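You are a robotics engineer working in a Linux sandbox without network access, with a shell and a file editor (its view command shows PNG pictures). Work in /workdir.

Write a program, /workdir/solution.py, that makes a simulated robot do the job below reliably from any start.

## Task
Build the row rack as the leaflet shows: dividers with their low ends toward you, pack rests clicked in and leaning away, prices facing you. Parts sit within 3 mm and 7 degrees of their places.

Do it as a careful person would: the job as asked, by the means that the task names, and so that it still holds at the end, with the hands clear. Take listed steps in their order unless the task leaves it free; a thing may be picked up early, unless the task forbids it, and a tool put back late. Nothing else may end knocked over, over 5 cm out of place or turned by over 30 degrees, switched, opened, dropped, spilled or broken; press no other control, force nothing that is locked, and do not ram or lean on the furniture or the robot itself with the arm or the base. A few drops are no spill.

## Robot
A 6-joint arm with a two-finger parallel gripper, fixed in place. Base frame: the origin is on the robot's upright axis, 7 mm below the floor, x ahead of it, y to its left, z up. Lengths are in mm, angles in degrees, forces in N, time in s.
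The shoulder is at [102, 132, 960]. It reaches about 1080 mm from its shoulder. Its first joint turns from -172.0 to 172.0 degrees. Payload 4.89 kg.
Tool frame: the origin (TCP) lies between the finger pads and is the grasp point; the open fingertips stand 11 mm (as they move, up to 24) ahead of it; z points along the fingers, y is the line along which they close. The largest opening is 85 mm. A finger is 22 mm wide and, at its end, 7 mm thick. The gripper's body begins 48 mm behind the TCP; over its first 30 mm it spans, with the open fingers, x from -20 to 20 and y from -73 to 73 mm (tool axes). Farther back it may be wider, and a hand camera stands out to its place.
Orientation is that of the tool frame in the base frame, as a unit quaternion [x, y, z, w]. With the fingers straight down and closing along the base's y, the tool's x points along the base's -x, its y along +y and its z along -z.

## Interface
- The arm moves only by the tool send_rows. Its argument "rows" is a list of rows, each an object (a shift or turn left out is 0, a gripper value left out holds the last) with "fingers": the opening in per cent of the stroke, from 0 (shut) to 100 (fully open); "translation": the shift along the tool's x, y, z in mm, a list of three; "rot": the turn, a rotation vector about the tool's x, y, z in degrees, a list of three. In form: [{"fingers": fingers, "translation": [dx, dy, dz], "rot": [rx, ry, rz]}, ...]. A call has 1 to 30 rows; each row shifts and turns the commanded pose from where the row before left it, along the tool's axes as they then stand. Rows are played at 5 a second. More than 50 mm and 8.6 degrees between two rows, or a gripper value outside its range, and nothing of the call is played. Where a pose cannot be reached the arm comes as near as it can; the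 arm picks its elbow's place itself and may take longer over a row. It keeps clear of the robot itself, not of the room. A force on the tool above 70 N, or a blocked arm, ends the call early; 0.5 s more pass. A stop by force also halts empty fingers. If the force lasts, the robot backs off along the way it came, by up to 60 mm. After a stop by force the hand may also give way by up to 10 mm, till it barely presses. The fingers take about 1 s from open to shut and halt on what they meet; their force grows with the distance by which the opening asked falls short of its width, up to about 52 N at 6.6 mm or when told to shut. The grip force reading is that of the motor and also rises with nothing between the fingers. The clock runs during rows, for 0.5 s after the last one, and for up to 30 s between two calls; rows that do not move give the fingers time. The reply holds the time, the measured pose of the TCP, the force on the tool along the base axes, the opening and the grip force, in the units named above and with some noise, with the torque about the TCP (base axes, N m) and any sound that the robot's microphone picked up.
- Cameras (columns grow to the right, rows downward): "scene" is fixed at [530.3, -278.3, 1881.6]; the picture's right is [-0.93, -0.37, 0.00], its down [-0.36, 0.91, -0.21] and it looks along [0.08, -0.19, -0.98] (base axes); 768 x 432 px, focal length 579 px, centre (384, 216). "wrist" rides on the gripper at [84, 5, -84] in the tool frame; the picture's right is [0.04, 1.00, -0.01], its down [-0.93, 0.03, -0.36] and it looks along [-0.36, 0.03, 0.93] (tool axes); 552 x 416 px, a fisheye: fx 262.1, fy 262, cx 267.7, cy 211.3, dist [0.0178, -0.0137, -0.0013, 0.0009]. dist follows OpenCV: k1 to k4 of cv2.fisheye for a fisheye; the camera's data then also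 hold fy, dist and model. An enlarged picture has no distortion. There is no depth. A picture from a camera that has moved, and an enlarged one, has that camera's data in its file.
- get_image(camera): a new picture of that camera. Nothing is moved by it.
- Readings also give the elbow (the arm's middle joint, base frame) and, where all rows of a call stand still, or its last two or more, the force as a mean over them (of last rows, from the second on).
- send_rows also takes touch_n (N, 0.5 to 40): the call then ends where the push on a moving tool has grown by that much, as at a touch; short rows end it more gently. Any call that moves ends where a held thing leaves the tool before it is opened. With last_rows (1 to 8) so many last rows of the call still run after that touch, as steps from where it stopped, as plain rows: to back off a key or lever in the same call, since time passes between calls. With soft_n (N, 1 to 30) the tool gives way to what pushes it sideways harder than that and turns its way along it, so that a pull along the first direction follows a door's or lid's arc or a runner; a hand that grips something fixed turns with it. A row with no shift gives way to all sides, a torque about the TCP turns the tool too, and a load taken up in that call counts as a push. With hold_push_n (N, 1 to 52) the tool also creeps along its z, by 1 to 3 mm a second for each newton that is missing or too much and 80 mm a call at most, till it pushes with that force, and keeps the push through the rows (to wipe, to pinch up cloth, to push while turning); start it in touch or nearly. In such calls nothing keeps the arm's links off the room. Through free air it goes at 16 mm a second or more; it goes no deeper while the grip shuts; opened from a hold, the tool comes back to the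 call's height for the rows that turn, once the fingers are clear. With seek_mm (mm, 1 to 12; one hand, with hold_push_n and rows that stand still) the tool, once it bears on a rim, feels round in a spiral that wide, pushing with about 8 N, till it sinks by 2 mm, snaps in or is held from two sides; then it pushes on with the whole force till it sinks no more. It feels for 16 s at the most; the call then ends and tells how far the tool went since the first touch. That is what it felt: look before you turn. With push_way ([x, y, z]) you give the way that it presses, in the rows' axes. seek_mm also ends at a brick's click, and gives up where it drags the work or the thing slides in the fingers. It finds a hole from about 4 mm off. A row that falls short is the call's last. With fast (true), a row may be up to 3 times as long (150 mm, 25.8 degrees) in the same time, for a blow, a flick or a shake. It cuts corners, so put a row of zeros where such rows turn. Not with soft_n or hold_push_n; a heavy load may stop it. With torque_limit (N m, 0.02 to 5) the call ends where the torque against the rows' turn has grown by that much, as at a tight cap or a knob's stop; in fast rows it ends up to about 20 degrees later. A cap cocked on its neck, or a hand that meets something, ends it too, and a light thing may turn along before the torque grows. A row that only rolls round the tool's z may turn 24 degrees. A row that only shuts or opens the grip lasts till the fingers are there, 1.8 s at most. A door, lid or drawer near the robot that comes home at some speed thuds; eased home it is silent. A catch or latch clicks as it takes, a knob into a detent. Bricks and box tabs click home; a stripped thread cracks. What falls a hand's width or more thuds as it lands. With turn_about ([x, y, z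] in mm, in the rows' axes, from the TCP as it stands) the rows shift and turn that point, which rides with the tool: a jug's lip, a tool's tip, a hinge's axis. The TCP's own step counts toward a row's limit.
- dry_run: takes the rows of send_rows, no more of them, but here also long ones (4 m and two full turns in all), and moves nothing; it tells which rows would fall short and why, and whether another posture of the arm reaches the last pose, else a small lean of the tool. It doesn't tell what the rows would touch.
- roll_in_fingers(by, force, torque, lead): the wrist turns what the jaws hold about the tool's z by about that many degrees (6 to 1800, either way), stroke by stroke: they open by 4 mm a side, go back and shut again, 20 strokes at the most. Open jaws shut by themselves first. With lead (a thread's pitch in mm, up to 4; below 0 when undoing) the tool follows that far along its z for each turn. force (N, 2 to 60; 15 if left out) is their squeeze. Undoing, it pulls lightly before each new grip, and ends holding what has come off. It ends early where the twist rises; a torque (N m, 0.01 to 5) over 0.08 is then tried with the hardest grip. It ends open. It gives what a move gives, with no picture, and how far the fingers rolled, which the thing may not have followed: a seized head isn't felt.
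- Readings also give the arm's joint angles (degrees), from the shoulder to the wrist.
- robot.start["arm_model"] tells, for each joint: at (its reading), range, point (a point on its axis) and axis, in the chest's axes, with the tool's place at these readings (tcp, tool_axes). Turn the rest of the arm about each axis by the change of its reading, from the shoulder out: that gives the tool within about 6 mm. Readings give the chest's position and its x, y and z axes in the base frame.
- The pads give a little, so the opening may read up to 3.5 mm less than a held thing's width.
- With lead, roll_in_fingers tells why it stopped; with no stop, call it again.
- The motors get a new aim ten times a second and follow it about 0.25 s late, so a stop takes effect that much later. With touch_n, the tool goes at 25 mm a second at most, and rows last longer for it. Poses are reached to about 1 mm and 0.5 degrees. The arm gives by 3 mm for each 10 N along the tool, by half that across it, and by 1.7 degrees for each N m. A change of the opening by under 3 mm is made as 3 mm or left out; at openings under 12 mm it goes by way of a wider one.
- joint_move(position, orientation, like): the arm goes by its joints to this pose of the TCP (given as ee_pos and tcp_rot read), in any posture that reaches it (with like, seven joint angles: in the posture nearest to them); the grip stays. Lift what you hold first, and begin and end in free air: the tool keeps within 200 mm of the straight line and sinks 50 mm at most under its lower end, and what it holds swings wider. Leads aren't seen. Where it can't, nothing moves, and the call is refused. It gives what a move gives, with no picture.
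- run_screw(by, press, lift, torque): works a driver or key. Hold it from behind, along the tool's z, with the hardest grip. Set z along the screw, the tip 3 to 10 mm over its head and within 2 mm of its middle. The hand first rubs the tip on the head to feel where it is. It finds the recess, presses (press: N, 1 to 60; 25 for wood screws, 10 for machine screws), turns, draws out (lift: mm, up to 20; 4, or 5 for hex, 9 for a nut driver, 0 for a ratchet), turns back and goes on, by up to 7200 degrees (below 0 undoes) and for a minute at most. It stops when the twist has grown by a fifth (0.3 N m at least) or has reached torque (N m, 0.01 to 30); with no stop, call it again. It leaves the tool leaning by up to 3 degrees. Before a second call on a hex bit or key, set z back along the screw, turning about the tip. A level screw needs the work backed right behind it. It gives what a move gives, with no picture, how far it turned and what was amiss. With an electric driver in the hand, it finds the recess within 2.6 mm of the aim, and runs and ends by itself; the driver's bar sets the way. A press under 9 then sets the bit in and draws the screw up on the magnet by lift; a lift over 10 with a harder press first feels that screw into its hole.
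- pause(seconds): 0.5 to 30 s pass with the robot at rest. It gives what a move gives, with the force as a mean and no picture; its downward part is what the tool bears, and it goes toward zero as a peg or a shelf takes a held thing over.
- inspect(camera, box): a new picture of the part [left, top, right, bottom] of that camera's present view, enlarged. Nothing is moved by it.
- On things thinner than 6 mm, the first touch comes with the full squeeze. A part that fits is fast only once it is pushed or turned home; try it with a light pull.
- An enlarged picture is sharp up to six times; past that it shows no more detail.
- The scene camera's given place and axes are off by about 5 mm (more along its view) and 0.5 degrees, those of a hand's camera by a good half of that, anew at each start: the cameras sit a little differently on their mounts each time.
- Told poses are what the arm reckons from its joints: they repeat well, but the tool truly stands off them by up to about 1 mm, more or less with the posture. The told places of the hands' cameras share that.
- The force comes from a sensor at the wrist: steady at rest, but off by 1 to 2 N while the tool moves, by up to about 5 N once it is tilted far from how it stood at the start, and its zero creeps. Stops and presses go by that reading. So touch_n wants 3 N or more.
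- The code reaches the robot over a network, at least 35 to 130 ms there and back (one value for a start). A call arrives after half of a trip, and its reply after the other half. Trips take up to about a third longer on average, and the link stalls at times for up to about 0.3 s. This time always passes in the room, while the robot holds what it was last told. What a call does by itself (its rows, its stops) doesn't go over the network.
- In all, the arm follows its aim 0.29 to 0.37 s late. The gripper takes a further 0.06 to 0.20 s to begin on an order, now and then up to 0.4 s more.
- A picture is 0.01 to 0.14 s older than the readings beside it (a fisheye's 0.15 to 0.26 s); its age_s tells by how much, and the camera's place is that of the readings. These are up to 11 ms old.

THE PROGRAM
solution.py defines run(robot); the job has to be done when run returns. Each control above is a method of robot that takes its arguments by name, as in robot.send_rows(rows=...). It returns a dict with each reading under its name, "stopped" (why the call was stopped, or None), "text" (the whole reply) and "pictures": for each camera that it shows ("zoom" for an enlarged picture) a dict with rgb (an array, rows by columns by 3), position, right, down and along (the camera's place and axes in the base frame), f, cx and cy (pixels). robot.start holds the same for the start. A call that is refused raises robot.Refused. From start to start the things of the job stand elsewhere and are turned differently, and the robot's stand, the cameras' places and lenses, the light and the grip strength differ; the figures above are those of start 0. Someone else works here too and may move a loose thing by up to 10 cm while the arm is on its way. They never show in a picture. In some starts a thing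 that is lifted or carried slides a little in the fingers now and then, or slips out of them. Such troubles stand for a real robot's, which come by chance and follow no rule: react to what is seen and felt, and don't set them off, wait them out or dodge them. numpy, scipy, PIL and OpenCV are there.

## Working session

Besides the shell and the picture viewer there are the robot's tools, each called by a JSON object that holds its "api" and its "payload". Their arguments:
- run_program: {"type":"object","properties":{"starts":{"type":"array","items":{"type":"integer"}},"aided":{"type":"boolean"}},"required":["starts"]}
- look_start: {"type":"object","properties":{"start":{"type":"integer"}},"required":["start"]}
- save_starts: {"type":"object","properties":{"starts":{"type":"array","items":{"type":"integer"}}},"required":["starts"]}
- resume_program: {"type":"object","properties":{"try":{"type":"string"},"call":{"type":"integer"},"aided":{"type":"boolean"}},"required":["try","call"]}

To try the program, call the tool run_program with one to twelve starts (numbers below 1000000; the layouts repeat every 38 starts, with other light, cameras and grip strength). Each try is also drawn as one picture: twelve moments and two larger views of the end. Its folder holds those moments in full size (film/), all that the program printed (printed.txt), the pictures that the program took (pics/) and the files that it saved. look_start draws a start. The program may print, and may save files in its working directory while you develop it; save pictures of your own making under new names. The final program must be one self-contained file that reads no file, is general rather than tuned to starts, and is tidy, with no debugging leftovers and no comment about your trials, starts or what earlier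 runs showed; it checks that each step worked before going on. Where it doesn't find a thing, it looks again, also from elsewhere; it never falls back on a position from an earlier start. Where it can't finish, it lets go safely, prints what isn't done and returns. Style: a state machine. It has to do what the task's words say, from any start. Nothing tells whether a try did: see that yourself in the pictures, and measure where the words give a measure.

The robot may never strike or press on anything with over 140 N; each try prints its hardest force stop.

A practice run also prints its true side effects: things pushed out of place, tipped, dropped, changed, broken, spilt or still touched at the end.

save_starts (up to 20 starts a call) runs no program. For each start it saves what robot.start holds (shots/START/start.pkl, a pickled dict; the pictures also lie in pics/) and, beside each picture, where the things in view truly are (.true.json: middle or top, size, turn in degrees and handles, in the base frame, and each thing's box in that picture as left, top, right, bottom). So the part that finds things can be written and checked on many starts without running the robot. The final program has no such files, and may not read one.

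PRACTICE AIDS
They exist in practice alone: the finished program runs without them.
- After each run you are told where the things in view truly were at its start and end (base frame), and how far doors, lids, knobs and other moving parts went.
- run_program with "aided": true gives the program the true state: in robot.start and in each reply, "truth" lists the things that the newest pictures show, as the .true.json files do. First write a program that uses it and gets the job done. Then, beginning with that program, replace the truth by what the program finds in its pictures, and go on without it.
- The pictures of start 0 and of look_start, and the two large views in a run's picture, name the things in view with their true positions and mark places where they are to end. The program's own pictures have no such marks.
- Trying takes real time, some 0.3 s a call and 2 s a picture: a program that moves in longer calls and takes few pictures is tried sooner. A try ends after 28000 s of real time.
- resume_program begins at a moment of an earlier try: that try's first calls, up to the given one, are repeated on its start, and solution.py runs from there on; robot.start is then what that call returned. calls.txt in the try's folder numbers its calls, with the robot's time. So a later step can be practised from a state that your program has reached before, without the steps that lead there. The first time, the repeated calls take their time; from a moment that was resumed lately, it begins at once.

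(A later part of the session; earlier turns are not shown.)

```bash
cd /workdir && cat src/67_track.py src/90_job.py
```

```text
# --------------------------------------------------------------------------- keeping track of things

def views_of(mover, eyes, points, distance, margin, count, **wishes):
    """Wrist pictures of some points from several sides."""
    views = []
    for _ in range(count):
        mover.look_at((points.min(axis=0) + points.max(axis=0)) / 2, distance, views, **wishes)
        views.append(eyes.zoom("wrist", points, margin))
    return views


def track_host(views, mover, host, radius):
    """Updates the pose of the base or the board, and of what is fitted; tells whether it was seen within a radius."""
    world, white = mover.world, host is mover.world.base
    others = world.things(host) + ([Thing(mover.load.shape, mover.arm.tool @ mover.load.T)] if mover.load else [])
    turned = [host.T @ turn(Z * yaw) for yaw in 1.5 * np.arange(-(radius // 6), radius // 6 + 1)]
    guesses = search(views, host.shape, anything, turned, disc(radius, 2.5), 2.5, others, 2, 180)
    fits = [refine(views, host.shape, T, (3, 3, 0.05, 0.02, 0.02, 1), (3, 2, 1.5, 1, 0.7), others, white)
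            for T in (host.T, *(T for _, T in guesses))]
    scores = [support(views, host.shape, T, others, white) for T in fits]
    if max(scores) < 0.45:
        return False
    clearly_moved = max(scores) > scores[0] + 0.06   # a picture may show none of the edges that fix it lengthwise
    world.move(host, fits[np.argmax(scores) if clearly_moved else 0])
    return True


def find_hosts(mover, eyes):
    """Finds the board and the base anew after one of them has been moved."""
    world = mover.world
    views = views_of(mover, eyes, world.base.corners, 360, 120, 3)
    if not (track_host(views, mover, world.board, 120) and track_host(views, mover, world.base, 120)):
        raise Trouble("the base is no longer to be seen")


def nearby_guesses(views, world, part, T):
    """The likeliest poses of a part near one, or near its look-alikes."""
    middle, guesses = apply(T, part.shape.middle), [T]
    offsets = np.vstack([disc(16, 2) + Z * rise for rise in (-6, -3, 0, 3, 6)])
    for start in T @ part.kind.look_alikes:
        poses = [turn_about(rotvec, middle) @ start for rotvec in grid((-8, 0, 8), (-8, 0, 8), range(-12, 13, 4))]
        guesses += [T for _, T in search(views, part.shape, part.likeness, poses, offsets, 2, world.things(part), 3)]
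    return guesses


def look_closely(mover, eyes, part, guess):
    """Matches a part to pictures from near by, about where it is guessed to be."""
    facing = None if part.kind.name == "pack rest" else -guess[:3, 1]
    views = views_of(mover, eyes, apply(guess, part.shape.corners), 200, 35, 3, facing=facing, but=part)
    return best_match(views, mover.world, part, nearby_guesses(views, mover.world, part, guess))


def tumbled_guesses(views, world, part, spot):
    """The likeliest poses of a part that stands or leans near a spot, in any way."""
    poses = [pose(rotation) @ shift(*-part.shape.middle) for rotation in Rotation.random(3000, 1).as_matrix()]
    poses += [turn(Z * yaw) @ shift(*-part.shape.middle) for yaw in range(0, 360, 8)]
    spots = np.vstack([spot + disc(30, 5) + Z * rise for rise in range(-24, 9, 8)])
    return [T for _, T in search(clearest(views, spot, 3), part.shape, part.likeness, poses, spots, 5,
                                 world.things(part), 12, 36)]


def candidates(world, part, reliefs, area):
    """The likeliest poses of a lost part in wide pictures of an area."""
    views, chosen = [relief.view for relief in reliefs], []
    raised = unexplained(world, np.vstack([relief.points for relief in reliefs]))
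    guesses = [[T] for T in lying_guesses(views, world, part, area, [0])]
    guesses += [tumbled_guesses(views, world, part, spot) for spot in likely_spots(views, world, part, raised, 3)]
    for match in sorted((best_match(views, world, part, some) for some in guesses), key=lambda match: -match.score):
        if match.score > 0.7 * SEEN and all(max(gap(match.T, T)) > 10 for T in chosen):
            chosen.append(match.T)
    return chosen[:4]


def candidates_near(mover, eyes, part, spot):
    spot, reliefs = mover.world.ground(spot[None])[0], []
    for _ in range(3):
        mover.look_at(spot, 300, [relief.view for relief in reliefs], like=from_above(mover.world, spot, 300, 0))
        reliefs.append(relief_round(mover, eyes, spot))
    return candidates(mover.world, part, reliefs, spot + disc(170, 3))


def candidates_anywhere(mover, eyes, part):
    table = apply(mover.world.board.T, grid(*(np.arange(low, high, 3) for low, high in zip(*TABLE)), [TABLE_TOP]))
    table = table[~mover.world.leaflet.hides(eyes.scene_camera[:3, 3], table)]
    return candidates(mover.world, part, overviews(mover, eyes, 5 * part.tries), table)


# --------------------------------------------------------------------------- the job, as a state machine

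MOST_ROUNDS = 3          # of looking for the kit, and of checking the finished rack
MOST_MISSES = 4          # mishaps with a part in the hand, after which it is put aside
MOST_TRIES = 30          # takes and mishaps after which a part is given up
TOLERANCE = (2.6, 5.5)   # how far off its home, in mm and degrees, a part may be seen


class State(enum.Enum):
    SURVEY = enum.auto()     # find the base and the board, calibrate the cameras
    STOCK = enum.auto()      # read the leaflet, find the parts, map what else stands about
    CHOOSE = enum.auto()     # name the next part
    LOCATE = enum.auto()     # measure where it is
    SEARCH = enum.auto()     # look for it if it isn't where it was
    JUDGE = enum.auto()      # tell whether it sits in a home of its
    PLAN = enum.auto()       # choose a grip and a place, or a drag
    DRAG = enum.auto()       # slide it to where it can be taken
    SLIDE = enum.auto()      # slide the base out of its way, or back again
    TAKE = enum.auto()       # lift it
    PUT = enum.auto()        # set it into its home, or down on its way there
    RETHINK = enum.auto()    # after a failed put: measure the grip anew and choose a place anew
    ASIDE = enum.auto()      # where that doesn't help: put it on the table
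    WITHDRAW = enum.auto()   # where the arm finds no way: rise by feel and draw back
    INSPECT = enum.auto()    # check the whole rack
    FINISH = enum.auto()     # tell what isn't done, empty the hand and draw it back
    DONE = enum.auto()


def sits_in(part, T, home, leeway=1.0):
    """Whether a part seen at pose T is in a home; it can't truly be lower than the home's floor."""
    off = shift(*-part.shape.middle) @ inverse(home.T) @ T @ shift(*part.shape.middle)
    off[2, 3] = max(off[2, 3], off[2, 3] / 3)
    return np.all(np.divide(gap(np.eye(4), off), TOLERANCE) < leeway)


class Builder:
    """Each state is the method of its name, which gives the next state or raises Trouble."""

    def __init__(self, robot):
        self.arm = Arm(robot)
        self.eyes = Eyes(robot, self.arm)
        self.mover = Mover(self.arm, self.eyes)
        self.world = self.part = self.match = self.hop = self.track = None
        self.views, self.failed_looks, self.misses, self.inspections = [], 0, 0, 0
        self.slides = []   # the poses that the base is yet to be slid to, the next one last

    def run(self):
        state = State.SURVEY
        while state is not State.DONE:
            try:
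                state = getattr(self, state.name.lower())()
            except Trouble as trouble:
                print(f"{state.name}: {trouble}")
                state = self.after(state, trouble)

    def after(self, state, trouble):
        """The state to go on with after a trouble."""
        if state in (State.SURVEY, State.STOCK):
            self.failed_looks += 1
            return State.SURVEY if self.failed_looks < MOST_ROUNDS else State.FINISH
        if state in (State.INSPECT, State.FINISH):
            return State(state.value + 1)
        if state is State.SLIDE:
            return State.CHOOSE
        part = self.part
        part.tries, self.misses = part.tries + 1, self.misses + 1
        if isinstance(trouble, Blocked):   # what was mapped right beside the part may be the part itself
            off = part.shape.distance(apply(inverse(part.T), self.world.clutter))
            self.world.clutter, part.blocked = self.world.clutter[off > 20], part.blocked + 1
        if isinstance(trouble, Dropped):
            part.T, part.last_spot, self.mover.load = None, self.arm.tool[:3, 3], None
            part.haunts = [T for T in (self.match.T, self.hop.place.T) if np.hypot(*(T - self.arm.tool)[:2, 3]) < 70]
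        return State.WITHDRAW if isinstance(trouble, Stuck) and state is not State.WITHDRAW else self.go_on()

    def go_on(self):
        if not self.mover.load:
            return State.CHOOSE
        if self.misses <= MOST_MISSES:
            return State.RETHINK
        return State.ASIDE if self.misses <= 2 * MOST_MISSES else State.FINISH

    def survey(self):
        self.mover.park()
        self.world, self.views = survey(self.mover, self.eyes, 25 * self.failed_looks)
        return State.STOCK

    def stock(self):
        world, reliefs = self.world, overviews(self.mover, self.eyes, 25 * self.failed_looks)
        views = [*self.views[1:], *(relief.view for relief in reliefs), *scene_tiles(self.mover, self.eyes)]
        place_leaflet(world, views)
        world.parts = kit_parts(world, self.arm, read_leaflet(world, views))
        take_stock(views, world, np.vstack([relief.points for relief in reliefs]))
        world.clutter = clutter_in(world, reliefs)
        return State.CHOOSE

    def choose(self):
        left = [part for part in self.world.parts if not part.home and part.tries < MOST_TRIES and part.blocked < 5]
        steps = [part.kind for part in left]
        left.sort(key=lambda part: (part.blocked > 2, steps.index(part.kind), part.blocked > 1))
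        self.part = left[0] if left else None
        if self.part:
            return State.LOCATE
        if self.slides and all(part.home for part in self.world.parts):
            return State.SLIDE
        return State.INSPECT if self.inspections < MOST_ROUNDS else State.FINISH

    def locate(self):
        part, self.match = self.part, Match()
        if part.T is not None:
            part.last_spot, part.haunts = part.middle, [part.T]
        return State.JUDGE if self.check(part.haunts) > SURE else State.SEARCH

    def check(self, guesses):
        """Looks closely at guessed poses till the part is surely found; gives the best score so far."""
        for guess in guesses:
            if self.match.score <= SURE:
                self.match = best_of([self.match, look_closely(self.mover, self.eyes, self.part, guess)])
        return self.match.score

    def search(self):
        mover, eyes, part = self.mover, self.eyes, self.part
        part.T, part.price_seen = None, False
        if part.last_spot is not None and self.check(candidates_near(mover, eyes, part, part.last_spot)) > SEEN:
            return State.JUDGE
        if self.check(candidates_anywhere(mover, eyes, part)) > SEEN:
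            return State.JUDGE
        part.tries += MOST_TRIES // 2
        raise Trouble(f"a {part.kind.name} is nowhere to be seen")

    def judge(self):
        part, world, views = self.part, self.world, self.match.views
        part.T = self.match.T
        world.clutter = unexplained(world, world.clutter)
        if part.kind.name != "pack rest" and part.kind.lies(part.T):
            lying = world.terrain(but=part).settled(part.kind, part.T)
            part.T = lying if np.all(np.less(gap(lying, part.T), (3, 5))) else part.T
        if part.kind.name == "fence":
            turn_by_price(views, world, part)
        home = min(part.homes, key=lambda place: gap(place.T, part.T)[0])
        near_home = gap(home.T, part.T)[0] < 15
        if near_home and track_host(views, self.mover, world.base, 12) and sits_in(part, part.T, home):
            if part.kind.name == "fence" and not part.price_seen:
                raise Trouble("the price on the fence is not to be seen")
            if part.kind.name != "pack rest" or part.clicked:
                part.home = home
        return State.CHOOSE if part.home else State.PLAN

    def plan(self):
        part, world = self.part, self.world
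        self.hop = plan_hop(self.arm, world, part)
        if self.hop.cost > AWKWARD and part.kind.lies(part.T):
            if not self.slides and self.handle() and hemmed_in(world, part):
                self.slides = [world.base.T, world.base.T @ shift(y=SLIDE_BACK)]
                return State.SLIDE
            self.track = plan_drag(self.arm, world, part, self.hop.cost - 20)
            if self.track is not None:
                return State.DRAG
        if self.hop.place is None:
            raise Blocked(f"there is no way to take the {part.kind.name} home")
        return State.TAKE

    def drag(self):
        part = self.part
        drag(self.mover, self.track)
        part.T, part.tries = self.track[-1] @ inverse(self.track[0]) @ part.T, part.tries + 1
        part.T = self.world.terrain(but=part).settled(part.kind, shift(z=20) @ part.T)
        part.drag_aims.append(part.T)
        return State.CHOOSE

    def handle(self):
        """The fitted pack rest that is nearest to the middle of the base."""
        rests = [part for part in self.world.parts if part.home and part.clicked]
        return min(rests, key=lambda part: abs(part.home.local[0, 3]), default=None)

    def slide(self):
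        slide_base(self.mover, self.handle(), self.slides.pop())
        find_hosts(self.mover, self.eyes)
        return State.CHOOSE

    def take(self):
        part, (_, tool, grip, _) = self.part, self.hop
        part.tries += 1
        self.arm.bad_poses.append(tool)
        self.mover.travel([shift(*HOVER * way_out(tool)) @ tool], part.kind.widths[grip] + CLEARANCE)
        if not still_there(self.eyes.zoom("wrist", part.corners), self.world, part):
            raise Trouble(f"the {part.kind.name} is no longer where it was")
        try:
            take(self.mover, part, tool, grip)
        except Trouble:
            if not self.mover.load:
                let_go(self.mover, part)
            raise
        self.arm.bad_poses.pop()
        part.clicked, part.drag_aims, self.misses = False, [], 0
        return State.PUT

    def put(self):
        arm, mover, part, place = self.arm, self.mover, self.part, self.hop.place
        bring_over(mover, self.eyes, part, place)
        free, arm.heard = arm.force, ""
        if not lower(mover, place):
            arm.nudge(HOVER * place.up, 10)
            arm.settle_aim()
            raise Trouble(f"the {part.kind.name} did not go in")
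        clicked = part.kind.name == "pack rest" and place in part.homes and click_in(arm, place, free)
        arm.ease(free)
        let_go(mover, part)
        part.clicked = clicked and "pop" not in arm.heard
        return State.CHOOSE

    def rethink(self):
        part, grip, grips = self.part, self.hop.grip, self.part.kind.grips
        self.arm.bad_poses.append(self.hop.place.T @ grips[grip])
        if self.misses > 1:
            find_hosts(self.mover, self.eyes)
        show_load(self.mover, self.eyes, part)
        off = [sum(gap(inverse(self.mover.load.T), T)) for T in grips]
        grip = np.argmin(off) if off[grip] > 20 else grip
        place = ways_home(self.arm, self.world, part, np.where(np.arange(len(grips)) == grip, 0, np.inf))[1][grip]
        if place is None:
            return State.ASIDE
        self.hop = self.hop._replace(grip=grip, place=place)
        return State.PUT

    def aside(self):
        set_aside(self.mover, self.part, self.hop.tool)
        return State.CHOOSE

    def withdraw(self):
        self.arm.nudge(50 * Z + 20 * unit(self.arm.kinematics.origin - self.arm.tool[:3, 3]), touch_n=8)
        self.mover.park()
        return self.go_on()

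    def inspect(self):
        world, self.inspections = self.world, self.inspections + 1
        views = views_of(self.mover, self.eyes, world.base.corners, 330, 50, 3)
        if not track_host(views, self.mover, world.base, 12):
            find_hosts(self.mover, self.eyes)
        fitted = [part for part in world.parts if part.home]
        for part in fitted:
            match = best_match(views, world, part, [part.T @ turn(X * lean) for lean in (-3, 0, 3)])
            if match.score < SEEN or not sits_in(part, match.T, part.home, 1.4):
                part.home = None
        return State.FINISH if all(part.home for part in fitted) else State.CHOOSE

    def finish(self):
        parts = self.world.parts if self.world else []
        missing = [part.kind.name for part in parts if not part.home] if parts else ["any part"]
        print("Not fitted: " + ", ".join(missing) if missing else "The rack is built.")
        if self.mover.load:
            self.aside()
        self.mover.park()
        return State.DONE


def run(robot):
    Builder(robot).run()
```

View /tmp/m.png

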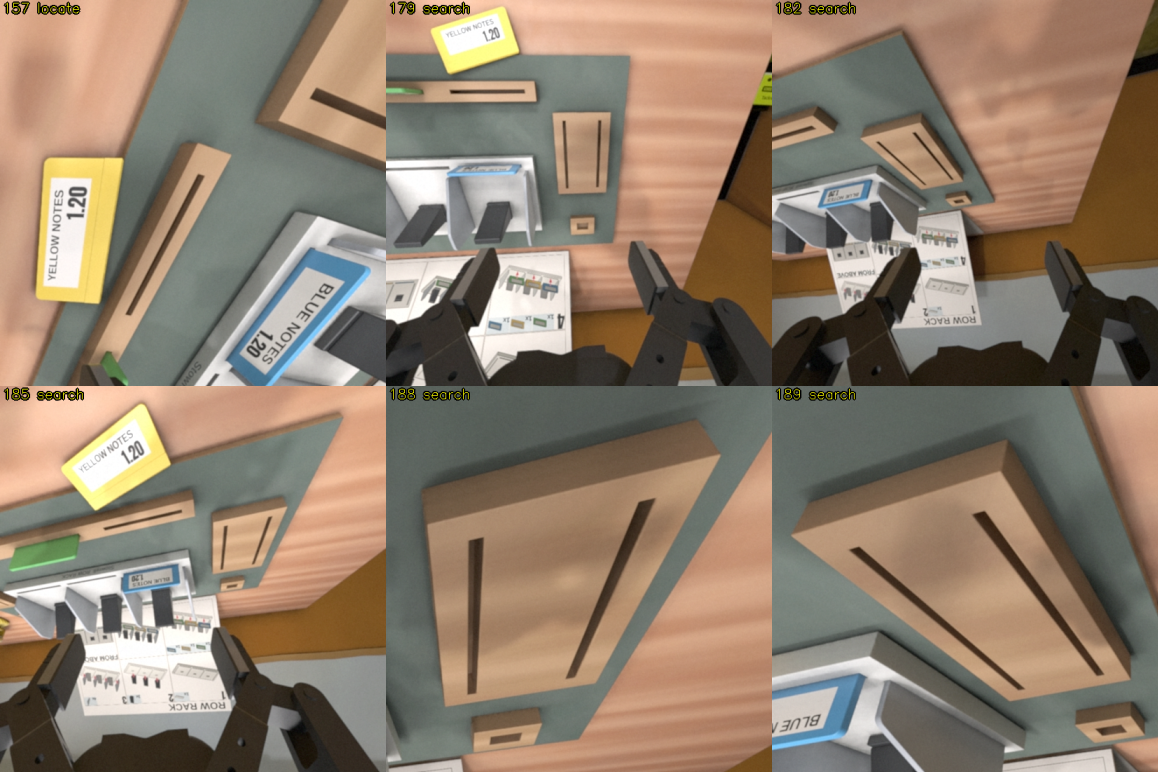

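```bash
cd /workdir && cat src/30_vision.py
```

```text
# --------------------------------------------------------------------------- pictures

BINS = 8          # edge directions that the coarse search tells apart
BORDER = 120      # cells of padding round an evidence map
GRADES = 500      # whole numbers to a unit of tone, in the blurred copies that are kept of a picture
UNSEEN = 0.3      # evidence granted to an edge that no picture shows


def camera_pose(picture):
    axes = np.column_stack([picture["right"], picture["down"], picture["along"]])
    return pose(Rotation.from_matrix(axes).as_matrix(), picture["position"])


def sample(image, uv):
    """The image's values at a table of sub-pixel places."""
    uv = uv.astype(np.float32)
    return cv2.remap(image, uv[..., 0], uv[..., 1], cv2.INTER_LINEAR, borderMode=cv2.BORDER_REPLICATE)


class View:
    """A picture without distortion, its camera, and what of the robot stands in its way."""

    def __init__(self, picture, mount, tint, arm):
        self.rgb, self.blurred = np.asarray(picture["rgb"], np.uint8), {}
        self.size = np.array(self.rgb.shape[1::-1])
        self.f, self.centre = picture["f"], np.array([picture["cx"], picture["cy"]]) - 0.5
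        self.told, self.mount, self.tint = camera_pose(picture), mount, tint
        self.in_front = [Thing(arm.hand(arm.opening).shape, arm.tool)]
        self.spheres = arm.kinematics.spheres(arm.joints[None])[0]

    @property
    def tone(self):
        return np.sqrt(self.rgb.astype(np.float32) + 4)

    @property
    def camera(self):
        return self.told @ twist(self.mount)

    @property
    def eye(self):
        return self.camera[:3, 3]

    def project(self, points, camera=None):
        seen = apply(inverse(self.camera if camera is None else camera), points)
        return self.f * seen[..., :2] / np.maximum(seen[..., 2:], 1) + self.centre

    def rays(self, uv):
        return np.insert((uv - self.centre) / self.f, 2, 1, axis=-1) @ self.camera[:3, :3].T

    def magnification(self, point):
        """Pixels to a millimetre at a point."""
        return self.f / max(apply(inverse(self.camera), point)[2], 0.5 * np.linalg.norm(point - self.eye))

    def shows(self, points, others=()):
        """Which points lie in the picture with neither the robot nor other things before them."""
        uv, eye = self.project(points), self.eye
        shown = np.all((uv > 3) & (uv < self.size - 4), axis=-1)
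        points = points[shown]
        along = unit(points - eye) @ (self.spheres - eye).T
        beside = dot(self.spheres - eye, self.spheres - eye) - along ** 2
        clear = ~np.any((along > 0) & (beside < LINK_RADIUS ** 2), axis=-1)
        for thing in self.in_front:
            clear &= ~thing.hides(eye, points, grow=1.0)
        for thing in others:
            clear &= ~thing.hides(eye, points)
        shown[shown] = clear
        return shown

    def colours(self, points):
        uv = np.clip(np.round(self.project(points)), 0, self.size - 1).astype(int)
        return self.rgb[uv[..., 1], uv[..., 0]] / self.tint

    def evidence(self, likeness, cell, known):
        """Coarse maps (0 to 255) of the edges in each direction, and last of a likeness, in cells of some pixels.

        Edges at the known pixels belong to other things and count no more than those that are out of sight.
        """
        def shrink(image):
            image = cv2.GaussianBlur(image, (0, 0), max(0.45 * cell, 0.6))
            size = tuple(np.ceil(self.size / cell).astype(int).tolist())
            return cv2.warpAffine(image, np.eye(2, 3) / cell, size, borderMode=cv2.BORDER_REPLICATE)

        tone = shrink(self.tone)
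        gx, gy = (cv2.Sobel(tone, cv2.CV_32F, *order) / 4 for order in ((1, 0), (0, 1)))
        xx, xy, yy = dot(gx, gx), dot(gx, gy), dot(gy, gy)
        strength = np.sqrt(np.hypot(xx - yy, 2 * xy))
        strength = np.maximum(strength - 0.75 * cv2.GaussianBlur(strength, (0, 0), 1.5), 0)
        strength = strength / (strength + 0.45)
        taken = np.zeros(strength.shape, np.uint8)
        taken[tuple(np.minimum(np.round(known[:, ::-1] / cell), np.array(taken.shape) - 1).astype(int).T)] = 1
        strength = np.where(cv2.dilate(taken, None), np.minimum(strength, UNSEEN), strength)
        direction = np.arctan2(2 * xy, xx - yy) / 2
        maps = [strength * np.cos(direction - np.pi * b / BINS) ** 8 for b in range(BINS)]
        maps = [np.maximum(m, 0.7 * cv2.dilate(m, None)) for m in maps] + [likeness(shrink(self.rgb) / self.tint)]
        maps = np.pad(maps, ((0, 0), (BORDER, BORDER), (BORDER, BORDER)), constant_values=UNSEEN)
        return (255 * maps).astype(np.uint8)

    def edges_near(self, uv, normals, reach, darkening):
        """Offsets (pixels) and strengths of the best edges along the normals; some have to darken that way."""
        step = max(1, round(reach / 12))
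        if step not in self.blurred:
            self.blurred[step] = np.int16(GRADES * cv2.GaussianBlur(self.tone, (0, 0), 0.8 * step))
        tone = self.blurred[step]
        offsets = np.arange(-int(reach / step) - 2, int(reach / step) + 3) * step
        line = uv[:, None] + normals[:, None] * offsets[:, None]
        profile = sum(sample(tone, line + aside * normals[:, None, ::-1] * (1, -1)) for aside in (-2.5, 0, 2.5))
        slope = (profile[:, 2:] - profile[:, :-2]) / (3 * GRADES)
        strength = np.linalg.norm(slope, axis=2)
        left, mid, right = strength[:, :-2], strength[:, 1:-1], strength[:, 2:]
        peak = (mid >= left) & (mid >= right) & ~(darkening[:, None] & (slope[:, 1:-1].sum(axis=2) > 0))
        best = (peak * np.sqrt(mid) * np.exp(-(offsets[2:-2] / reach) ** 2)).argmax(axis=1)
        left, mid, right, peak = (a[np.arange(len(best)), best] for a in (left, mid, right, peak))
        between = np.clip(0.5 * (left - right) / np.minimum(left - 2 * mid + right, -1e-6), -1, 1)
        return offsets[2:-2][best] + step * between, mid * peak


class Eyes:
    """Takes enlarged pictures of places, and keeps how each camera is found to sit and to tint what it sees."""

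    def __init__(self, robot, arm):
        self.robot, self.arm = robot, arm
        self.lenses = robot.start["pictures"]
        self.mounts = {"wrist": np.zeros(6), "scene": np.zeros(6)}
        self.tints = {"wrist": np.ones(3), "scene": np.ones(3)}

    @property
    def scene_camera(self):
        return camera_pose(self.lenses["scene"]) @ twist(self.mounts["scene"])

    def pixels(self, camera, points):
        """Where points fall in a camera's whole picture, and that picture's size."""
        lens = self.lenses[camera]
        seen = apply(inverse(self.scene_camera if camera == "scene" else self.arm.tool @ self.arm.camera), points)
        angle = np.minimum(np.arctan2(np.linalg.norm(seen[..., :2], axis=-1), seen[..., 2]), 0.9)
        radius = np.tan(angle) if camera == "scene" else angle
        uv = lens["f"] * unit(seen[..., :2]) * radius[..., None] + (lens["cx"], lens["cy"])
        return uv, np.array(np.shape(lens["rgb"])[1::-1])

    def view(self, camera, picture):
        return View(picture, self.mounts[camera], self.tints[camera], self.arm)

    def whole_scene(self):
        return self.view("scene", self.robot.get_image(camera="scene")["pictures"]["scene"])

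    def zoom(self, camera, points, margin=10.0):
        """An enlarged picture that holds the points with some millimetres around them."""
        around = np.reshape(points, (-1, 1, 3)) + margin * np.vstack([np.eye(3), -np.eye(3)])
        uv, size = self.pixels(camera, around.reshape(-1, 3))
        low, high = np.clip(uv.min(axis=0), 0, size), np.clip(uv.max(axis=0), 0, size)
        widest = size if camera == "scene" else np.full(2, 0.9 * size.min())
        half = widest / 2 * np.clip(((high - low) / widest).max(), 0.17, 1)
        centre = np.clip((low + high) / 2, half, size - half)
        box = np.round([*(centre - half), *(centre + half)]).astype(int).tolist()
        return self.view(camera, self.robot.inspect(camera=camera, box=box)["pictures"]["zoom"])


# --------------------------------------------------------------------------- matching shapes to pictures

def outline_in(view, shape, T, others, camera=None):
    """The edge points of a shape that a view shows: their numbers, weights, pixels and outward normals."""
    weights = shape.salience(apply(inverse(T), view.eye))
    points = apply(T, shape.points)
    chosen = np.flatnonzero(weights)
    chosen = chosen[view.shows(points[chosen], others)]
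    uv, along, out = (view.project(points[chosen] + d[chosen] @ T[:3, :3].T, camera)
                      for d in (0 * points, shape.tangents, (shape.side_a + shape.side_b) * (1, 1, 0)))
    normals = unit(along - uv)[:, ::-1] * (1, -1)
    return chosen, weights[chosen], uv, normals * np.where(dot(normals, out - uv) < 0, -1, 1)[:, None]


def fit(views, shape, model, sigma, reaches, others=(), white=False):
    """Fits unknowns x with the spreads sigma to the edges seen; model(x) gives the shape's and the cameras' poses.

    Edges are looked for within each of the reaches (mm) in turn. A white shape's top outshines what borders it.
    """
    sigma = np.asarray(sigma, float)
    x = np.zeros(len(sigma))
    for reach in reaches:
        T, cameras = model(x)
        matches = []
        for i, view in enumerate(views):
            chosen, weights, uv, normals = outline_in(view, shape, T, others, cameras[i])
            if len(chosen):
                zoom = view.magnification(apply(T, shape.points[chosen].mean(axis=0)))
                offsets, strength = view.edges_near(uv, normals, max(2.5, reach * zoom), shape.on_top[chosen] & white)
                weights = np.where(shape.on_top[chosen], 1.0, 0.2) if white else weights
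                matches.append((i, shape.points[chosen], uv + normals * offsets[:, None], normals / max(zoom, 2.0),
                                weights * ramp(strength, 0.1, 0.5)))
        if not matches:
            break

        def misses(values):
            placed, seen_from = model(values)
            return np.concatenate([dot(views[j].project(apply(placed, points), seen_from[j]) - found, across)
                                   for j, points, found, across, _ in matches])

        trust = np.concatenate([match[-1] for match in matches])
        miss = misses(x)
        slopes = np.column_stack([(misses(x + 1e-3 * axis) - miss) / 1e-3 for axis in np.eye(len(x))])
        for _ in range(4):
            weighted = slopes.T * (2 * trust / (1 + (miss / (0.7 * reach)) ** 2) ** 2)
            step = np.linalg.solve(weighted @ slopes + np.diag(sigma ** -2), weighted @ miss + x / sigma ** 2)
            x, miss = x - step, miss - slopes @ step
    return x


def refine(views, shape, T, sigma, reaches, others=(), white=False):
    """The pose near T that fits the pictures; sigma is the freedom along and about the shape's own axes."""
    cameras = [view.camera for view in views]

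    def model(x):
        return T @ shift(*shape.middle) @ twist(x) @ shift(*-shape.middle), cameras

    return model(fit(views, shape, model, sigma, reaches, others, white))[0]


def support(views, shape, T, others=(), white=False, slack=0.7):
    """The share of a shape's visible edges that the pictures bear out to within some slack (mm)."""
    found, expected = 0.0, 5.0
    for view in views:
        chosen, weights, uv, normals = outline_in(view, shape, T, others)
        if len(chosen):
            pixels = max(1.0, slack * view.magnification(apply(T, shape.points[chosen].mean(axis=0))))
            offsets, strength = view.edges_near(uv, normals, 3 * pixels, shape.on_top[chosen] & white)
            found += weights @ (ramp(np.abs(offsets), 1.6 * pixels, 0.8 * pixels) * ramp(strength, 0.15, 0.45))
            expected += weights.sum()
    return found / expected


def clearest(views, point, count):
    """The views that show a point's surroundings largest."""
    around = point + grid((-20, 20), (-20, 20), [0])
    worth = [view.shows(around).mean() * view.magnification(point) for view in views]
    return [views[i] for i in np.argsort(worth)[::-1][:count] if worth[i] > 0]


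def resemblance(views, likeness, points, others=()):
    """The mean likeness with which the pictures show each of some points."""
    total, count = np.zeros(len(points)), np.full(len(points), 0.3)
    for view in views:
        shown = view.shows(points, others)
        total += shown * likeness(view.colours(points))
        count += shown
    return total / count


def search(views, shape, likeness, poses, offsets, cell, others=(), keep=6, count=72):
    """Tries each pose at each offset against coarse edge and colour maps; gives the best that differ."""
    poses = np.asarray(poses)
    middles = apply(poses, shape.middle)
    middle = middles.mean(axis=0)
    inner = shape.points[np.linspace(0, len(shape.points) - 1, count // 3).astype(int)]
    inner = apply(poses, 0.6 * inner + 0.4 * shape.points.mean(axis=0))
    batches = np.array_split(np.arange(len(poses)), len(poses) // 64 + 1)
    counted = np.full((len(poses), len(offsets)), count / 3, np.float32)
    total = 255 * UNSEEN * counted
    for view in views:
        uv = view.project(middle + offsets)
        inside = np.flatnonzero(np.all((uv > 0) & (uv < view.size), axis=1))
        if not len(inside):
            continue
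        focus = middle + offsets[inside].mean(axis=0)
        pixels = max(cell * view.magnification(focus), 0.8)
        known = [outline_in(view, other.shape, other.T, [o for o in others if o is not other])[2] for other in others]
        maps = view.evidence(likeness, pixels, np.vstack([np.zeros((0, 2)), *known]))
        stride = np.array([1, maps.shape[2]])
        tiles = np.round((middle + offsets[inside] - focus) / min(0.18 * np.linalg.norm(focus - view.eye), 100 * cell))
        groups = [inside[np.all(tiles == tile, axis=1)] for tile in np.unique(tiles, axis=0)]
        for members, batch in itertools.product(groups, batches):
            here = offsets[members].mean(axis=0)
            salience = shape.salience(apply(inverse(poses[batch]), view.eye - here)[:, None]).cumsum(axis=1)
            chosen = np.array([np.searchsorted(row, (np.arange(count) + 0.5) / count * row[-1]) for row in salience])
            probes = np.concatenate([apply(poses[batch], shape.points[chosen]), inner[batch]], axis=1) + here
            at = view.project(probes)
            along = view.project(apply(poses[batch], (shape.points + shape.tangents)[chosen]) + here) - at[:, :count]
            layer = np.full(at.shape[:2], BINS)
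            layer[:, :count] = np.round(np.arctan2(along[..., 0], -along[..., 1]) * BINS / np.pi) % BINS
            cells = layer * maps[0].size + np.round(at / pixels + BORDER).astype(int) @ stride
            moves = view.project(middles[batch, None] + offsets[members]) - view.project(middles[batch, None] + here)
            moves = np.round(moves / pixels).astype(int) @ stride
            for i, shown in enumerate(view.shows(probes, others)):
                total[batch[i], members] += maps.take(cells[i, shown, None] + moves[i], mode="clip").sum(0, np.uint16)
                counted[batch[i], members] += shown.sum()
    scores, best = total / counted / 255, []
    while len(best) < keep and scores.max() > 0:
        i, j = np.unravel_index(scores.argmax(), scores.shape)
        best.append((float(scores[i, j]), shift(*offsets[j]) @ poses[i]))
        turned = np.abs(poses[:, :3, :3] - poses[i, :3, :3]).max(axis=(1, 2))
        scores[np.ix_(turned < 0.3, np.linalg.norm(offsets - offsets[j], axis=1) < 4 * cell)] = 0
    return best
```

```bash
cd /workdir && cat src/50_world.py; cat dev/lib.py dev/hook.py dev/t_search2.py
```

```text
# --------------------------------------------------------------------------- what stands where

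MARGINS = (0.0, 1.5, 3.0, 6.0, 9.0, 15.0)   # sideways clearances that are told apart
BODY_LEVEL = 3                              # the hand's body always keeps at least this one of them
LEDGE = 3.5                                 # a lying part doesn't slide up a step this high
TALLEST = 125.0                             # what has not been looked at is taken to be this high
BACK_WALL = 320.0                           # nothing goes farther back than the leaflet's top
HEADROOM, HEADROOM_FROM = 570.0, -60.0      # the arm stays this low over the back of the table


class Terrain:
    """The heights of all that stands on the table, mapped in the board's frame."""
    CELL, LOW, HIGH = 1.5, np.array([-720.0, -600.0]), np.array([840.0, 420.0])

    def __init__(self, board, table, things, clutter=()):
        self.into = inverse(board)
        heights = np.full(self.cells(self.HIGH) + 1, table, np.float32)
        clutter = apply(self.into, np.reshape(clutter, (-1, 3)))
        np.maximum.at(heights, tuple(self.cells(clutter).T), clutter[:, 2])
        heights = cv2.morphologyEx(cv2.dilate(heights, None), cv2.MORPH_CLOSE, np.ones((25, 25)))
        heights[:, self.cells(np.array([0, BACK_WALL]))[1]:] = 2000
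        for thing in things:
            for solid in thing.shape.solids:
                self.add(heights, apply(self.into @ thing.T, solid))
        self.levels = [cv2.dilate(heights, cv2.getStructuringElement(cv2.MORPH_ELLIPSE, (size, size)))
                       for size in (2 * int(margin / self.CELL) + 1 for margin in MARGINS)]
        reach = np.hypot(*np.mgrid[-5:6, -5:6]) * 8 * self.CELL
        self.for_links = ndimage.grey_dilation(self.levels[-1][::8, ::8], footprint=reach < LINK_RADIUS,
                                               structure=np.sqrt(np.maximum(LINK_RADIUS ** 2 - reach ** 2, 0)))

    def cells(self, points):
        return ((np.clip(points[..., :2], self.LOW, self.HIGH) - self.LOW) / self.CELL + 0.5).astype(int)

    def add(self, heights, corners):
        cells = self.cells(corners)
        low, high = cells.min(axis=0), cells.max(axis=0) + 1
        covered = np.zeros(high - low, np.uint8)
        cv2.fillConvexPoly(covered, cv2.convexHull((cells - low)[:, ::-1].astype(np.int32)), 1)
        inside = np.argwhere(covered) + low
        planes = ConvexHull(corners).equations
        planes = planes[planes[:, 2] > 0.15]
        top = (-((inside * self.CELL + self.LOW) @ planes[:, :2].T + planes[:, 3]) / planes[:, 2]).min(axis=1)
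        heights[tuple(inside.T)] = np.maximum(heights[tuple(inside.T)], top)

    def above(self, points, level=0):
        """How high points are over the heights within one of the margins."""
        points = apply(self.into, points)
        cells = self.cells(points)
        return points[..., 2] - self.levels[level][cells[..., 0], cells[..., 1]]

    def settled(self, kind, T):
        """The pose into which a lying part sinks and tips when it is pressed down at its centre."""
        centre, points = apply(T, kind.centre), apply(T, kind.bulk)
        above = self.above(points)
        ground = np.column_stack([(points - centre)[:, :2], -above])[above > -LEDGE]
        planes = ConvexHull(np.vstack([ground, block(0, 0, 9, 9, (-999, -998))])).equations
        *normal, offset = max(planes[planes[:, 2] > 1e-6], key=lambda plane: plane[3] / plane[2])
        return shift(z=-offset / normal[2]) @ turn_about(np.degrees(np.cross(Z, normal)), centre) @ T

    def clears_links(self, spheres):
        spheres = apply(self.into, spheres)
        cells = self.cells(spheres) // 8
        low_enough = (spheres[..., 2] + LINK_RADIUS < HEADROOM) | (spheres[..., 1] + LINK_RADIUS < HEADROOM_FROM)
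        return np.all(low_enough & (spheres[..., 2] > self.for_links[cells[..., 0], cells[..., 1]] + 5), axis=-1)

    def room(self, poses, hand):
        """The widest margin that the hand keeps at each pose; negative where it would hit something."""
        room, alive = np.full(len(poses), -1.0), np.arange(len(poses))
        for level, margin in enumerate(MARGINS):
            alive = alive[self.above(apply(poses[alive], hand.finger_points), level).min(axis=1) > 0]
            if level == 0 or level > BODY_LEVEL:
                alive = alive[self.above(apply(poses[alive], hand.body_points), max(level, BODY_LEVEL)).min(axis=1) > 2]
            room[alive] = margin
        return room


class Part(Thing):
    """A part of the kit; its pose is None while it is held or lost."""

    def __init__(self, kind, likeness, homes):
        super().__init__(kind.shape, None)
        self.kind, self.likeness, self.homes = kind, likeness, homes
        self.home = None          # the one of its homes that it has been seen to sit in
        self.last_spot = None     # where it was when it got lost
        self.haunts = []          # poses to look at first if it is lost
        self.drag_aims = []       # poses that it was to be dragged to since it was last lifted
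        self.clicked = False      # whether a pack rest has been pressed home where it now is
        self.price_seen = False   # whether a fence's price has shown which way round and up it is
        self.tries = 0            # takes, drags and mishaps
        self.blocked = 0          # how often no way was found to take it


class World:
    """All that is known of the table."""

    def __init__(self, base, scale):
        self.scale = scale
        self.base = Thing(base_shape(scale), base)
        self.board = Thing(board_shape(scale), levelled(base))
        self.leaflet = Thing(leaflet_shape(850, 1.08), self.on_board(*LEAFLET_FOOT) @ turn(X * LEAFLET_SLOPE))
        self.parts = []
        self.clutter = None   # points on things that don't belong to the kit, once they have been looked for

    def on_board(self, x, y, z):
        return self.board.T @ shift(*self.scale * np.array([x, y, z]))

    def move(self, host, T):
        """Notes a new pose of the board or the base, and of the parts that are fitted."""
        host.T = T
        for part in self.parts:
            part.T = part.home.T if part.home else part.T

    def ground(self, points):
        """The points on the table, the board or the base under some points; narrow gaps are bridged."""
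        bare = Terrain(self.board.T, TABLE_TOP * self.scale, [self.board, self.base])
        return points - np.outer(bare.above(points, len(MARGINS) - 1), Z)

    def things(self, but=None):
        return [t for t in (self.board, self.base, self.leaflet, *self.parts) if t is not but and t.T is not None]

    def terrain(self, but=None):
        if self.clutter is None:
            return Terrain(self.board.T, TALLEST, [self.leaflet])
        return Terrain(self.board.T, TABLE_TOP * self.scale, self.things(but), self.clutter)


# --------------------------------------------------------------------------- getting about

LIFTS = (0, 25, 50, 80, 120, 170)   # how far the hand may rise at the beginning and sink at the end of a way
ARCHES = (0, 6, 12)                 # by how many degrees the shoulder may raise the arm in between


class Mover:
    """Takes the hand, and what it holds, clear of everything to a pose or to a place to look from."""

    def __init__(self, arm, eyes):
        self.arm, self.eyes, self.kinematics = arm, eyes, arm.kinematics
        self.world = None
        self.load = None   # the held part, with its pose in the tool frame

    def swing(self, start, end, arch=0):
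        """Poses, a row apart, by which the joints turn evenly from one pose to another."""
        def path(count):
            raised = np.outer(np.sin(np.linspace(0, np.pi, count)), (0, arch, 0, arch, 0, 0))
            return self.kinematics.forward(np.linspace(first, last, count) - raised)

        first, last = self.kinematics.solve(np.array([start, end]))[0]
        poses = path(13)
        longest = np.max([np.divide(gap(a, b), (ROW_MM, ROW_DEG)) for a, b in zip(poses, poses[1:])])
        return list(path(int(12 * longest) + 2))

    def airy(self, poses, hand, terrain, height=15.0, least_spare=1.0):
        """At which poses the arm, the hand and its load are well clear of everything."""
        points = [hand.finger_points, hand.body_points]
        if self.load:
            points.append(apply(self.load.T, self.load.shape.points))
        q, spare = self.kinematics.solve(poses)
        clear = terrain.above(apply(poses, np.vstack(points)), len(MARGINS) - 1).min(axis=1) > height
        return clear & (spare > least_spare) & terrain.clears_links(self.kinematics.spheres(q))

    def routes(self, start, goal, hand, terrain):
        """Clear ways up, across and down to a goal: those with ample room first, and of them the lowest."""
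        spare = min(self.kinematics.solve(start[None])[1][0], 0) - 1.5
        lifts = sorted(itertools.product(LIFTS, LIFTS), key=sum)
        for height, arch, (first, last) in itertools.product((20 if self.load else 45, 10), ARCHES, lifts):
            needs = hand, terrain, height, spare
            up, over = shift(z=first) @ start, shift(z=last) @ goal
            if self.airy(np.array([up, over]), *needs).all():
                path = self.swing(up, over, arch)
                between = [blend(a, b, 0.5) for a, b in zip(path, path[1:])]
                if self.airy(np.array([*path, *between]), *needs).all():
                    rise = self.arm.steps(start, up, 25) + [up] if first else []
                    sink = [over] + self.arm.steps(over, goal, 25) if last else []
                    yield [*rise, *path[1:], *sink]

    def travel(self, goals, opening=None):
        """Goes to the first of the goals to which there is a way."""
        hand = self.arm.hand(*sorted((self.arm.opening, opening or self.arm.opening)))
        terrain = self.world and self.world.terrain()
        for goal in goals:
            paths = self.routes(self.arm.aim, goal, hand, terrain) if terrain else [self.swing(self.arm.aim, goal)[1:]]
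            path = next(filter(self.arm.can_follow, itertools.islice(paths, 12)), None)
            if path:
                self.arm.follow(path, opening, settle=3)
                self.arm.settle_aim()
                return
        raise Stuck("there is no clear way for the arm")

    def park(self):
        """Draws the arm back to where it leaves the scene camera the freest view of the table."""
        camera, origin = self.eyes.scene_camera, self.kinematics.origin
        if self.world:
            height, watched = self.world.board.T[2, 3] + 190, apply(self.world.board.T, disc(1, 0.25) * (450, 300, 0))
        else:
            height = self.arm.aim[2, 3]
            watched = camera[:3, 3] + camera[:3, 2] * (height - 300 - camera[2, 3]) / camera[2, 2] + disc(300, 75)
        ahead = heading(watched.mean(axis=0) - origin)
        poses = np.array([shift(*origin[:2], height) @ turn(Z * (ahead + aside)) @ frame(-X, -Z, X * radius)
                          for aside in range(-30, 61, 10) for radius in (340, 400)])
        q, spare = self.kinematics.solve(poses)
        links = self.kinematics.spheres(q)[:, :, None] - camera[:3, 3]
        freedom = np.minimum(angle_between(links, watched - camera[:3, 3]), 10).mean(axis=(1, 2))
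        order = np.argsort(1e-4 * np.abs(q - self.arm.joints).max(axis=1) - freedom * (spare > 0))
        self.travel(poses[order])

    def look_at(self, target, distance, earlier=(), like=None, facing=None, but=None):
        """Aims the wrist camera at a point: from a new side, near the tool pose like, or before a plate's face."""
        board, camera = self.world.board.T, self.arm.camera
        poses = []
        for yaw, lean, aside in itertools.product(range(0, 360, 15), (0, 18, 36), (-0.4, 0, 0.4)):
            T = board @ turn(Z * yaw) @ frame(X, -Z) @ turn(-Y * lean)
            poses.append(shift(*target - apply(T @ camera, distance * unit((aside, -0.25, 1)))) @ T)
        poses = np.array(poses)
        poses = poses[self.airy(poses, self.arm.hand(STROKE), self.world.terrain())]
        q, spare = self.kinematics.solve(poses)
        eyes = (poses @ camera)[:, :3, 3]
        wish = self.kinematics.solve((self.arm.aim if like is None else like)[None])[0]
        cost = np.abs(q - wish).max(axis=1) + 0.2 * np.abs(q - wish).sum(axis=1) + 60 * ramp(spare, 8, 0)
        for view in earlier:
            cost += 400 * ramp(angle_between(eyes - target, view.eye - target), 40, 0)
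        if facing is not None:
            before = unit(eyes - target) @ facing
            cost += 600 * ramp(np.abs(before) if earlier else before, 0.33, 0)
        probes = target + grid((-15, 15), (-15, 15), (0, 10))
        for thing in self.world.things(but):
            if thing in self.world.parts and np.linalg.norm(thing.middle - target) < 150:
                cost += [150 * thing.hides(eye, probes).mean() for eye in eyes]
        self.travel(poses[np.argsort(cost)[:6]], None if self.load else STROKE)
import pickle,json,os,sys,glob,time
sys.path.insert(0,'/workdir')
for _f in sorted(glob.glob('/workdir/src/*.py')): exec(compile(open(_f).read(),_f,'exec'))
exec(open('/workdir/dev/layouts.py').read().split('\n',1)[1])
from mont import mont
np.set_printoptions(suppress=True,precision=2,linewidth=170)
class FakeRobot:
    def __init__(s,st): s.start=st
def start_of(s): return pickle.load(open(f'/workdir/shots/{s}/start.pkl','rb'))
def draw(view,things,others=(),gain=.8,text=''):
    im=np.ascontiguousarray((255*(view.rgb[:,:,::-1]/255)**gain).astype('u1'))
    for k,t in enumerate(things):
        if t.T is None: continue
        for p in outline_in(view,t.shape,t.T,[o for o in others if o is not t])[2]:
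            cv2.circle(im,tuple((p*16).round().astype(int)),14,[(0,0,255),(0,255,0),(255,0,255),(255,255,0)][k%4],-1,cv2.LINE_AA,4)
    cv2.putText(im,text,(3,18),0,.65,(0,0,0),4);cv2.putText(im,text,(3,18),0,.65,(0,255,255),1)
    return im
def load(run,fresh=False):
    d=glob.glob(f'/workdir/runs/{run}*')[0];s=int(d.split('start')[1]);L=pickle.load(open(d+'/log.pkl','rb'))
    st=L.get('start') or start_of(s);arm=Arm(FakeRobot(st));eyes=Eyes(arm.robot,arm)
    if not fresh and 'mounts' in L:
        for k in eyes.mounts: eyes.mounts[k][:]=L['mounts'][k]
    def view(i):
        e=L['log'][i];p=dict(e['picture']);p['rgb']=cv2.imdecode(np.fromfile(d+'/pics.bin','u1',p['rgb'][1],offset=p['rgb'][0]) if isinstance(p['rgb'],tuple) else p['rgb'],1)
        arm.tool,arm.opening,arm.joints=e['tool'],e['opening'],e['joints'];arm.aim=arm.tool
        v=eyes.view('scene' if np.linalg.norm(p['position']-e['tool'][:3,3])>200 else 'wrist',p);v.tag=e['tag'];v.index=i;return v
    L['view']=view;L['tagged']=lambda *t:[view(i) for i,e in enumerate(L['log']) if e['tag'] in t];L['eyes']=eyes;L['arm']=arm;L['s']=s
    if 'tints' in L and not fresh:
        for k in eyes.tints: eyes.tints[k][:]=L['tints'][k]
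    elif 'base' in L and not fresh:
        white=apply(L['base'],grid(range(-140, 141, 7), range(-35, 51, 7), [0]))
        for tint in eyes.tints.values():
            rgb=np.vstack([v.colours(white[v.shows(white)]) for v in L['tagged']('survey')[1:] if v.tint is tint]);rgb = rgb[rgb.max(axis=1) <= max(245, np.percentile(rgb.max(axis=1), 30))]
            tint*=np.median(rgb/rgb.mean(axis=1,keepdims=True).clip(1),axis=0)
    return L
exec(open('/workdir/dev/truth.py').read())
def world_at(L,i):
    """world as it was when picture i was taken"""
    e=L['log'][i];w=World(e['world'][0],L['scale']);w.board.T=e['world'][1];w.leaflet=Thing(leaflet_shape(420,L['leaflet'][1]),L['leaflet'][0]);w.clutter=L['clutter']
    w.parts=kit_parts(w,L['arm'],L['colours'])
    for p,T in zip(w.parts,e['world'][2]): p.T=T
    if len(e['world'])>3:
        w.clutter=e['world'][3]
        for p,h in zip(w.parts,e['world'][4]): p.home=None if h is None else p.homes[h]
    return w,(w.parts[e['part']] if e['part'] is not None else None)
def six(D): return np.r_[D[:3,3],rotvec_of(D)].round(1)


import pickle,time,builtins,traceback
np.set_printoptions(suppress=True,precision=2,linewidth=170)
PICS=open('pics.bin','wb');LOG=[];TAG=[''];B=[None];NOW=[0];TRACE=open('trace.txt','w');SNAP=[];T0=time.time()
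def note(*a): builtins.print('%6.1f'%NOW[0],*a,file=TRACE,flush=True)
def print(*a): note('!!',*a);builtins.print(*a)
def six(D): return np.r_[D[:3,3],rotvec_of(D)].round(1)
def brd(T): return six(inverse(B[0].mover.world.board.T)@T)
_vi=View.__init__
def _logged(self,picture,mount,tint,arm):
    _vi(self,picture,mount,tint,arm);self.index=len(LOG)
    p=dict(picture);png=cv2.imencode('.png',np.asarray(picture['rgb']))[1];p['rgb']=(PICS.tell(),len(png));PICS.write(png.tobytes());PICS.flush();m=B[0].mover;w=m.world
    LOG.append(dict(tag=TAG[0],picture=p,tool=arm.tool,opening=arm.opening,joints=arm.joints,load=m.load and m.load.T,
        world=w and (w.base.T,w.board.T,[q.T for q in w.parts],w.clutter,[q.homes.index(q.home) if q.home else None for q in w.parts]),part=w.parts.index(B[0].part) if w and B[0].part in w.parts else None))
View.__init__=_logged
def wrap(name,after):
    f=globals()[name]
    def g(*a,**k):
        pre=after(*a,**k);next(pre)
        r=f(*a,**k)
        try: pre.send(r)
        except StopIteration: pass
        except Exception: note('HOOK Error',traceback.format_exc())
        return r
    globals()[name]=g
def _w(name): return lambda f: wrap(name,f)
@_w('best_match')
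def _(views,world,part,guesses):
    s,T,_=yield
    if TAG[0]!='stock' or 1: note('  match %.2f'%s,[v.index for v in views][:4],None if T is None else brd(T),'vs guess',None if T is None else six(inverse(guesses[0])@T))
@_w('turn_by_price')
def _(v,w,p):
    r=yield
    note('  price',p.price_seen)
@_w('read_leaflet')
def _(*a):
    r=yield
    B[0].colours=r;note('  hues',np.angle(r,deg=True))
LAST=[0]
@_w('support')
def _(*a,**k):
    r=yield
    LAST.append(r)
@_w('track_host')
def _(views,mover,host,radius):
    T=host.T;r=yield
    note('  host',r,[v.index for v in views],np.array(LAST[-3:]),six(inverse(T)@host.T))
@_w('still_there')
def _(view,*a):
    r=yield
    note('  still',r,view.index,'%.2f'%LAST[-1])
@_w('fit_load')
def _(view,mover,*a):
    s,T,_=yield
    note('  load %.2f'%s,view.index,'in tool',np.r_[T[:3,3]-mover.load.T[:3,3],rotvec_of(T@inverse(mover.load.T))].round(1))
@_w('plan_drag')
def _(arm,world,part,c):
    t=time.time();r=yield
    note('  drag',None if r is None else (len(r),brd(r[0])[:3],brd(r[-1])[:3],six(r[-1]@inverse(r[0]))[5]),'%.1fs'%(time.time()-t))
@_w('plan_hop')
def _(arm,world,part):
    t=time.time();c,tool,g,pl=yield
    if pl: note('  plan %.0f grip'%c,g,'w %.0f cost %.0f tilt %.0f ->'%(part.kind.widths[g],part.kind.costs[g],angle_between(tool[:3,2],-Z)),'home' if pl in part.homes else 'stop',pl.local[:3,3].round(),'tilt %.0f'%angle_between((pl.T@part.kind.grips[g])[:3,2],-Z),'%.1fs'%(time.time()-t))
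@_w('lower')
def _(mover,place):
    REF[0]=place.T@inverse(mover.load.T);r=yield
    note('  lower',r,six(inverse(place.T)@mover.arm.tool@mover.load.T))
@_w('take')
def _(mover,part,tool,grip):
    REF[0]=tool;r=yield
    note('  took',six(mover.load.T@part.kind.grips[grip]))
@_w('click_in')
def _(*a):
    r=yield
    note('  click',r)
REF=[None];CALLS=[0]
class Spy:
    def __init__(s,r): s.r=r;s.start=r.start;s.Refused=r.Refused
    def __getattr__(s,n):
        def f(**k):
            if n=='send_rows': k=tamper(k)
            r=getattr(s.r,n)(**k);NOW[0]=r.get('t',NOW[0]);CALLS[0]+=1
            if n=='send_rows' and (REF[0] is not None or (TAG[0] in('drag','slide') and len(k)>1) or r.get('stopped') or r.get('heard')):
                d=(np.array(r['ee_pos'])-REF[0][:3,3])@B[0].world.board.T[:3,:3] if REF[0] is not None else ''
                note('     #%d'%CALLS[0],len(k['rows']),{a:b for a,b in k.items() if a not in('rows','push_way')} or '',np.round(d,1) if len(d) else '','F',np.round(r.get('mean force',r['force']),1),'o',r['opening'],(r.get('stopped') or '')[:42],r.get('heard') or '')
            if n=='dry_run' and 'fall short' in r['text']: note('     dry',r['text'][:200].replace('\n',' '))
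            return r
        return f
def tamper(k): return k
_travel=Mover.travel
def _t(self,*a,**k): REF[0]=None;return _travel(self,*a,**k)
Mover.travel=_t
for _s in State:
    _n=_s.name.lower()
    if hasattr(Builder,_n):
        def _m(self,f=getattr(Builder,_n),n=_n):
            TAG[0]=n;note(n.upper(),self.world.parts.index(self.part) if self.part else '','real %.0f'%(time.time()-T0));r=f(self)
            if n=='judge' and self.hop and self.hop.place and self.part.T is not None and gap(self.hop.place.T,self.part.T)[0]<30: note('  off place',six(inverse(self.hop.place.T)@self.part.T))
            return r
        setattr(Builder,_n,_m)
def run(robot):
    b=B[0]=Builder(Spy(robot))
    try: b.run()
    except Exception: note(traceback.format_exc());raise
    finally:
        w=b.mover.world;out=dict(log=LOG,start=robot.start,mounts=b.eyes.mounts,tints=b.eyes.tints,colours=getattr(b,'colours',None))
        if w: out.update(base=w.base.T,board=w.board.T,scale=w.scale,clutter=w.clutter,leaflet=(w.leaflet.T,w.leaflet.shape.scale))
        import resource;note('peak MB',resource.getrusage(0).ru_maxrss//1024,'cpu',time.process_time())
        pickle.dump(out,open('log.pkl','wb'))
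exec(open('/workdir/dev/lib.py').read())
ims=[]
for a in sys.argv[1:]:
    run,i=a.split(':');i=int(i);L=load(run);w,p=world_at(L,i);p.T=None;t0=time.time()
    rel=[Relief(L['view'](j),triangulate(w,*[L['view'](j+k) for k in range(3)])) for j in (i,i+3,i+6)]
    spot=w.ground(np.mean([onto_level(r.view,r.view.size[None]/2,w.board.T[2,3]) for r in rel],axis=0))[0]
    c=candidates(w,p,rel,spot+disc(170,3));B=inverse(w.board.T)
    print(a,p.kind.name,'spot',apply(B,spot).round(),[(apply(B@T,p.shape.middle).round(),round(best_match([r.view for r in rel],w,p,[T]).score,2)) for T in c],'%.0fs'%(time.time()-t0),flush=True)
    ims+=[draw(r.view,[Thing(p.shape,T) for T in c],w.things()) for r in rel]
mont(ims,'/tmp/m.png',3)
```

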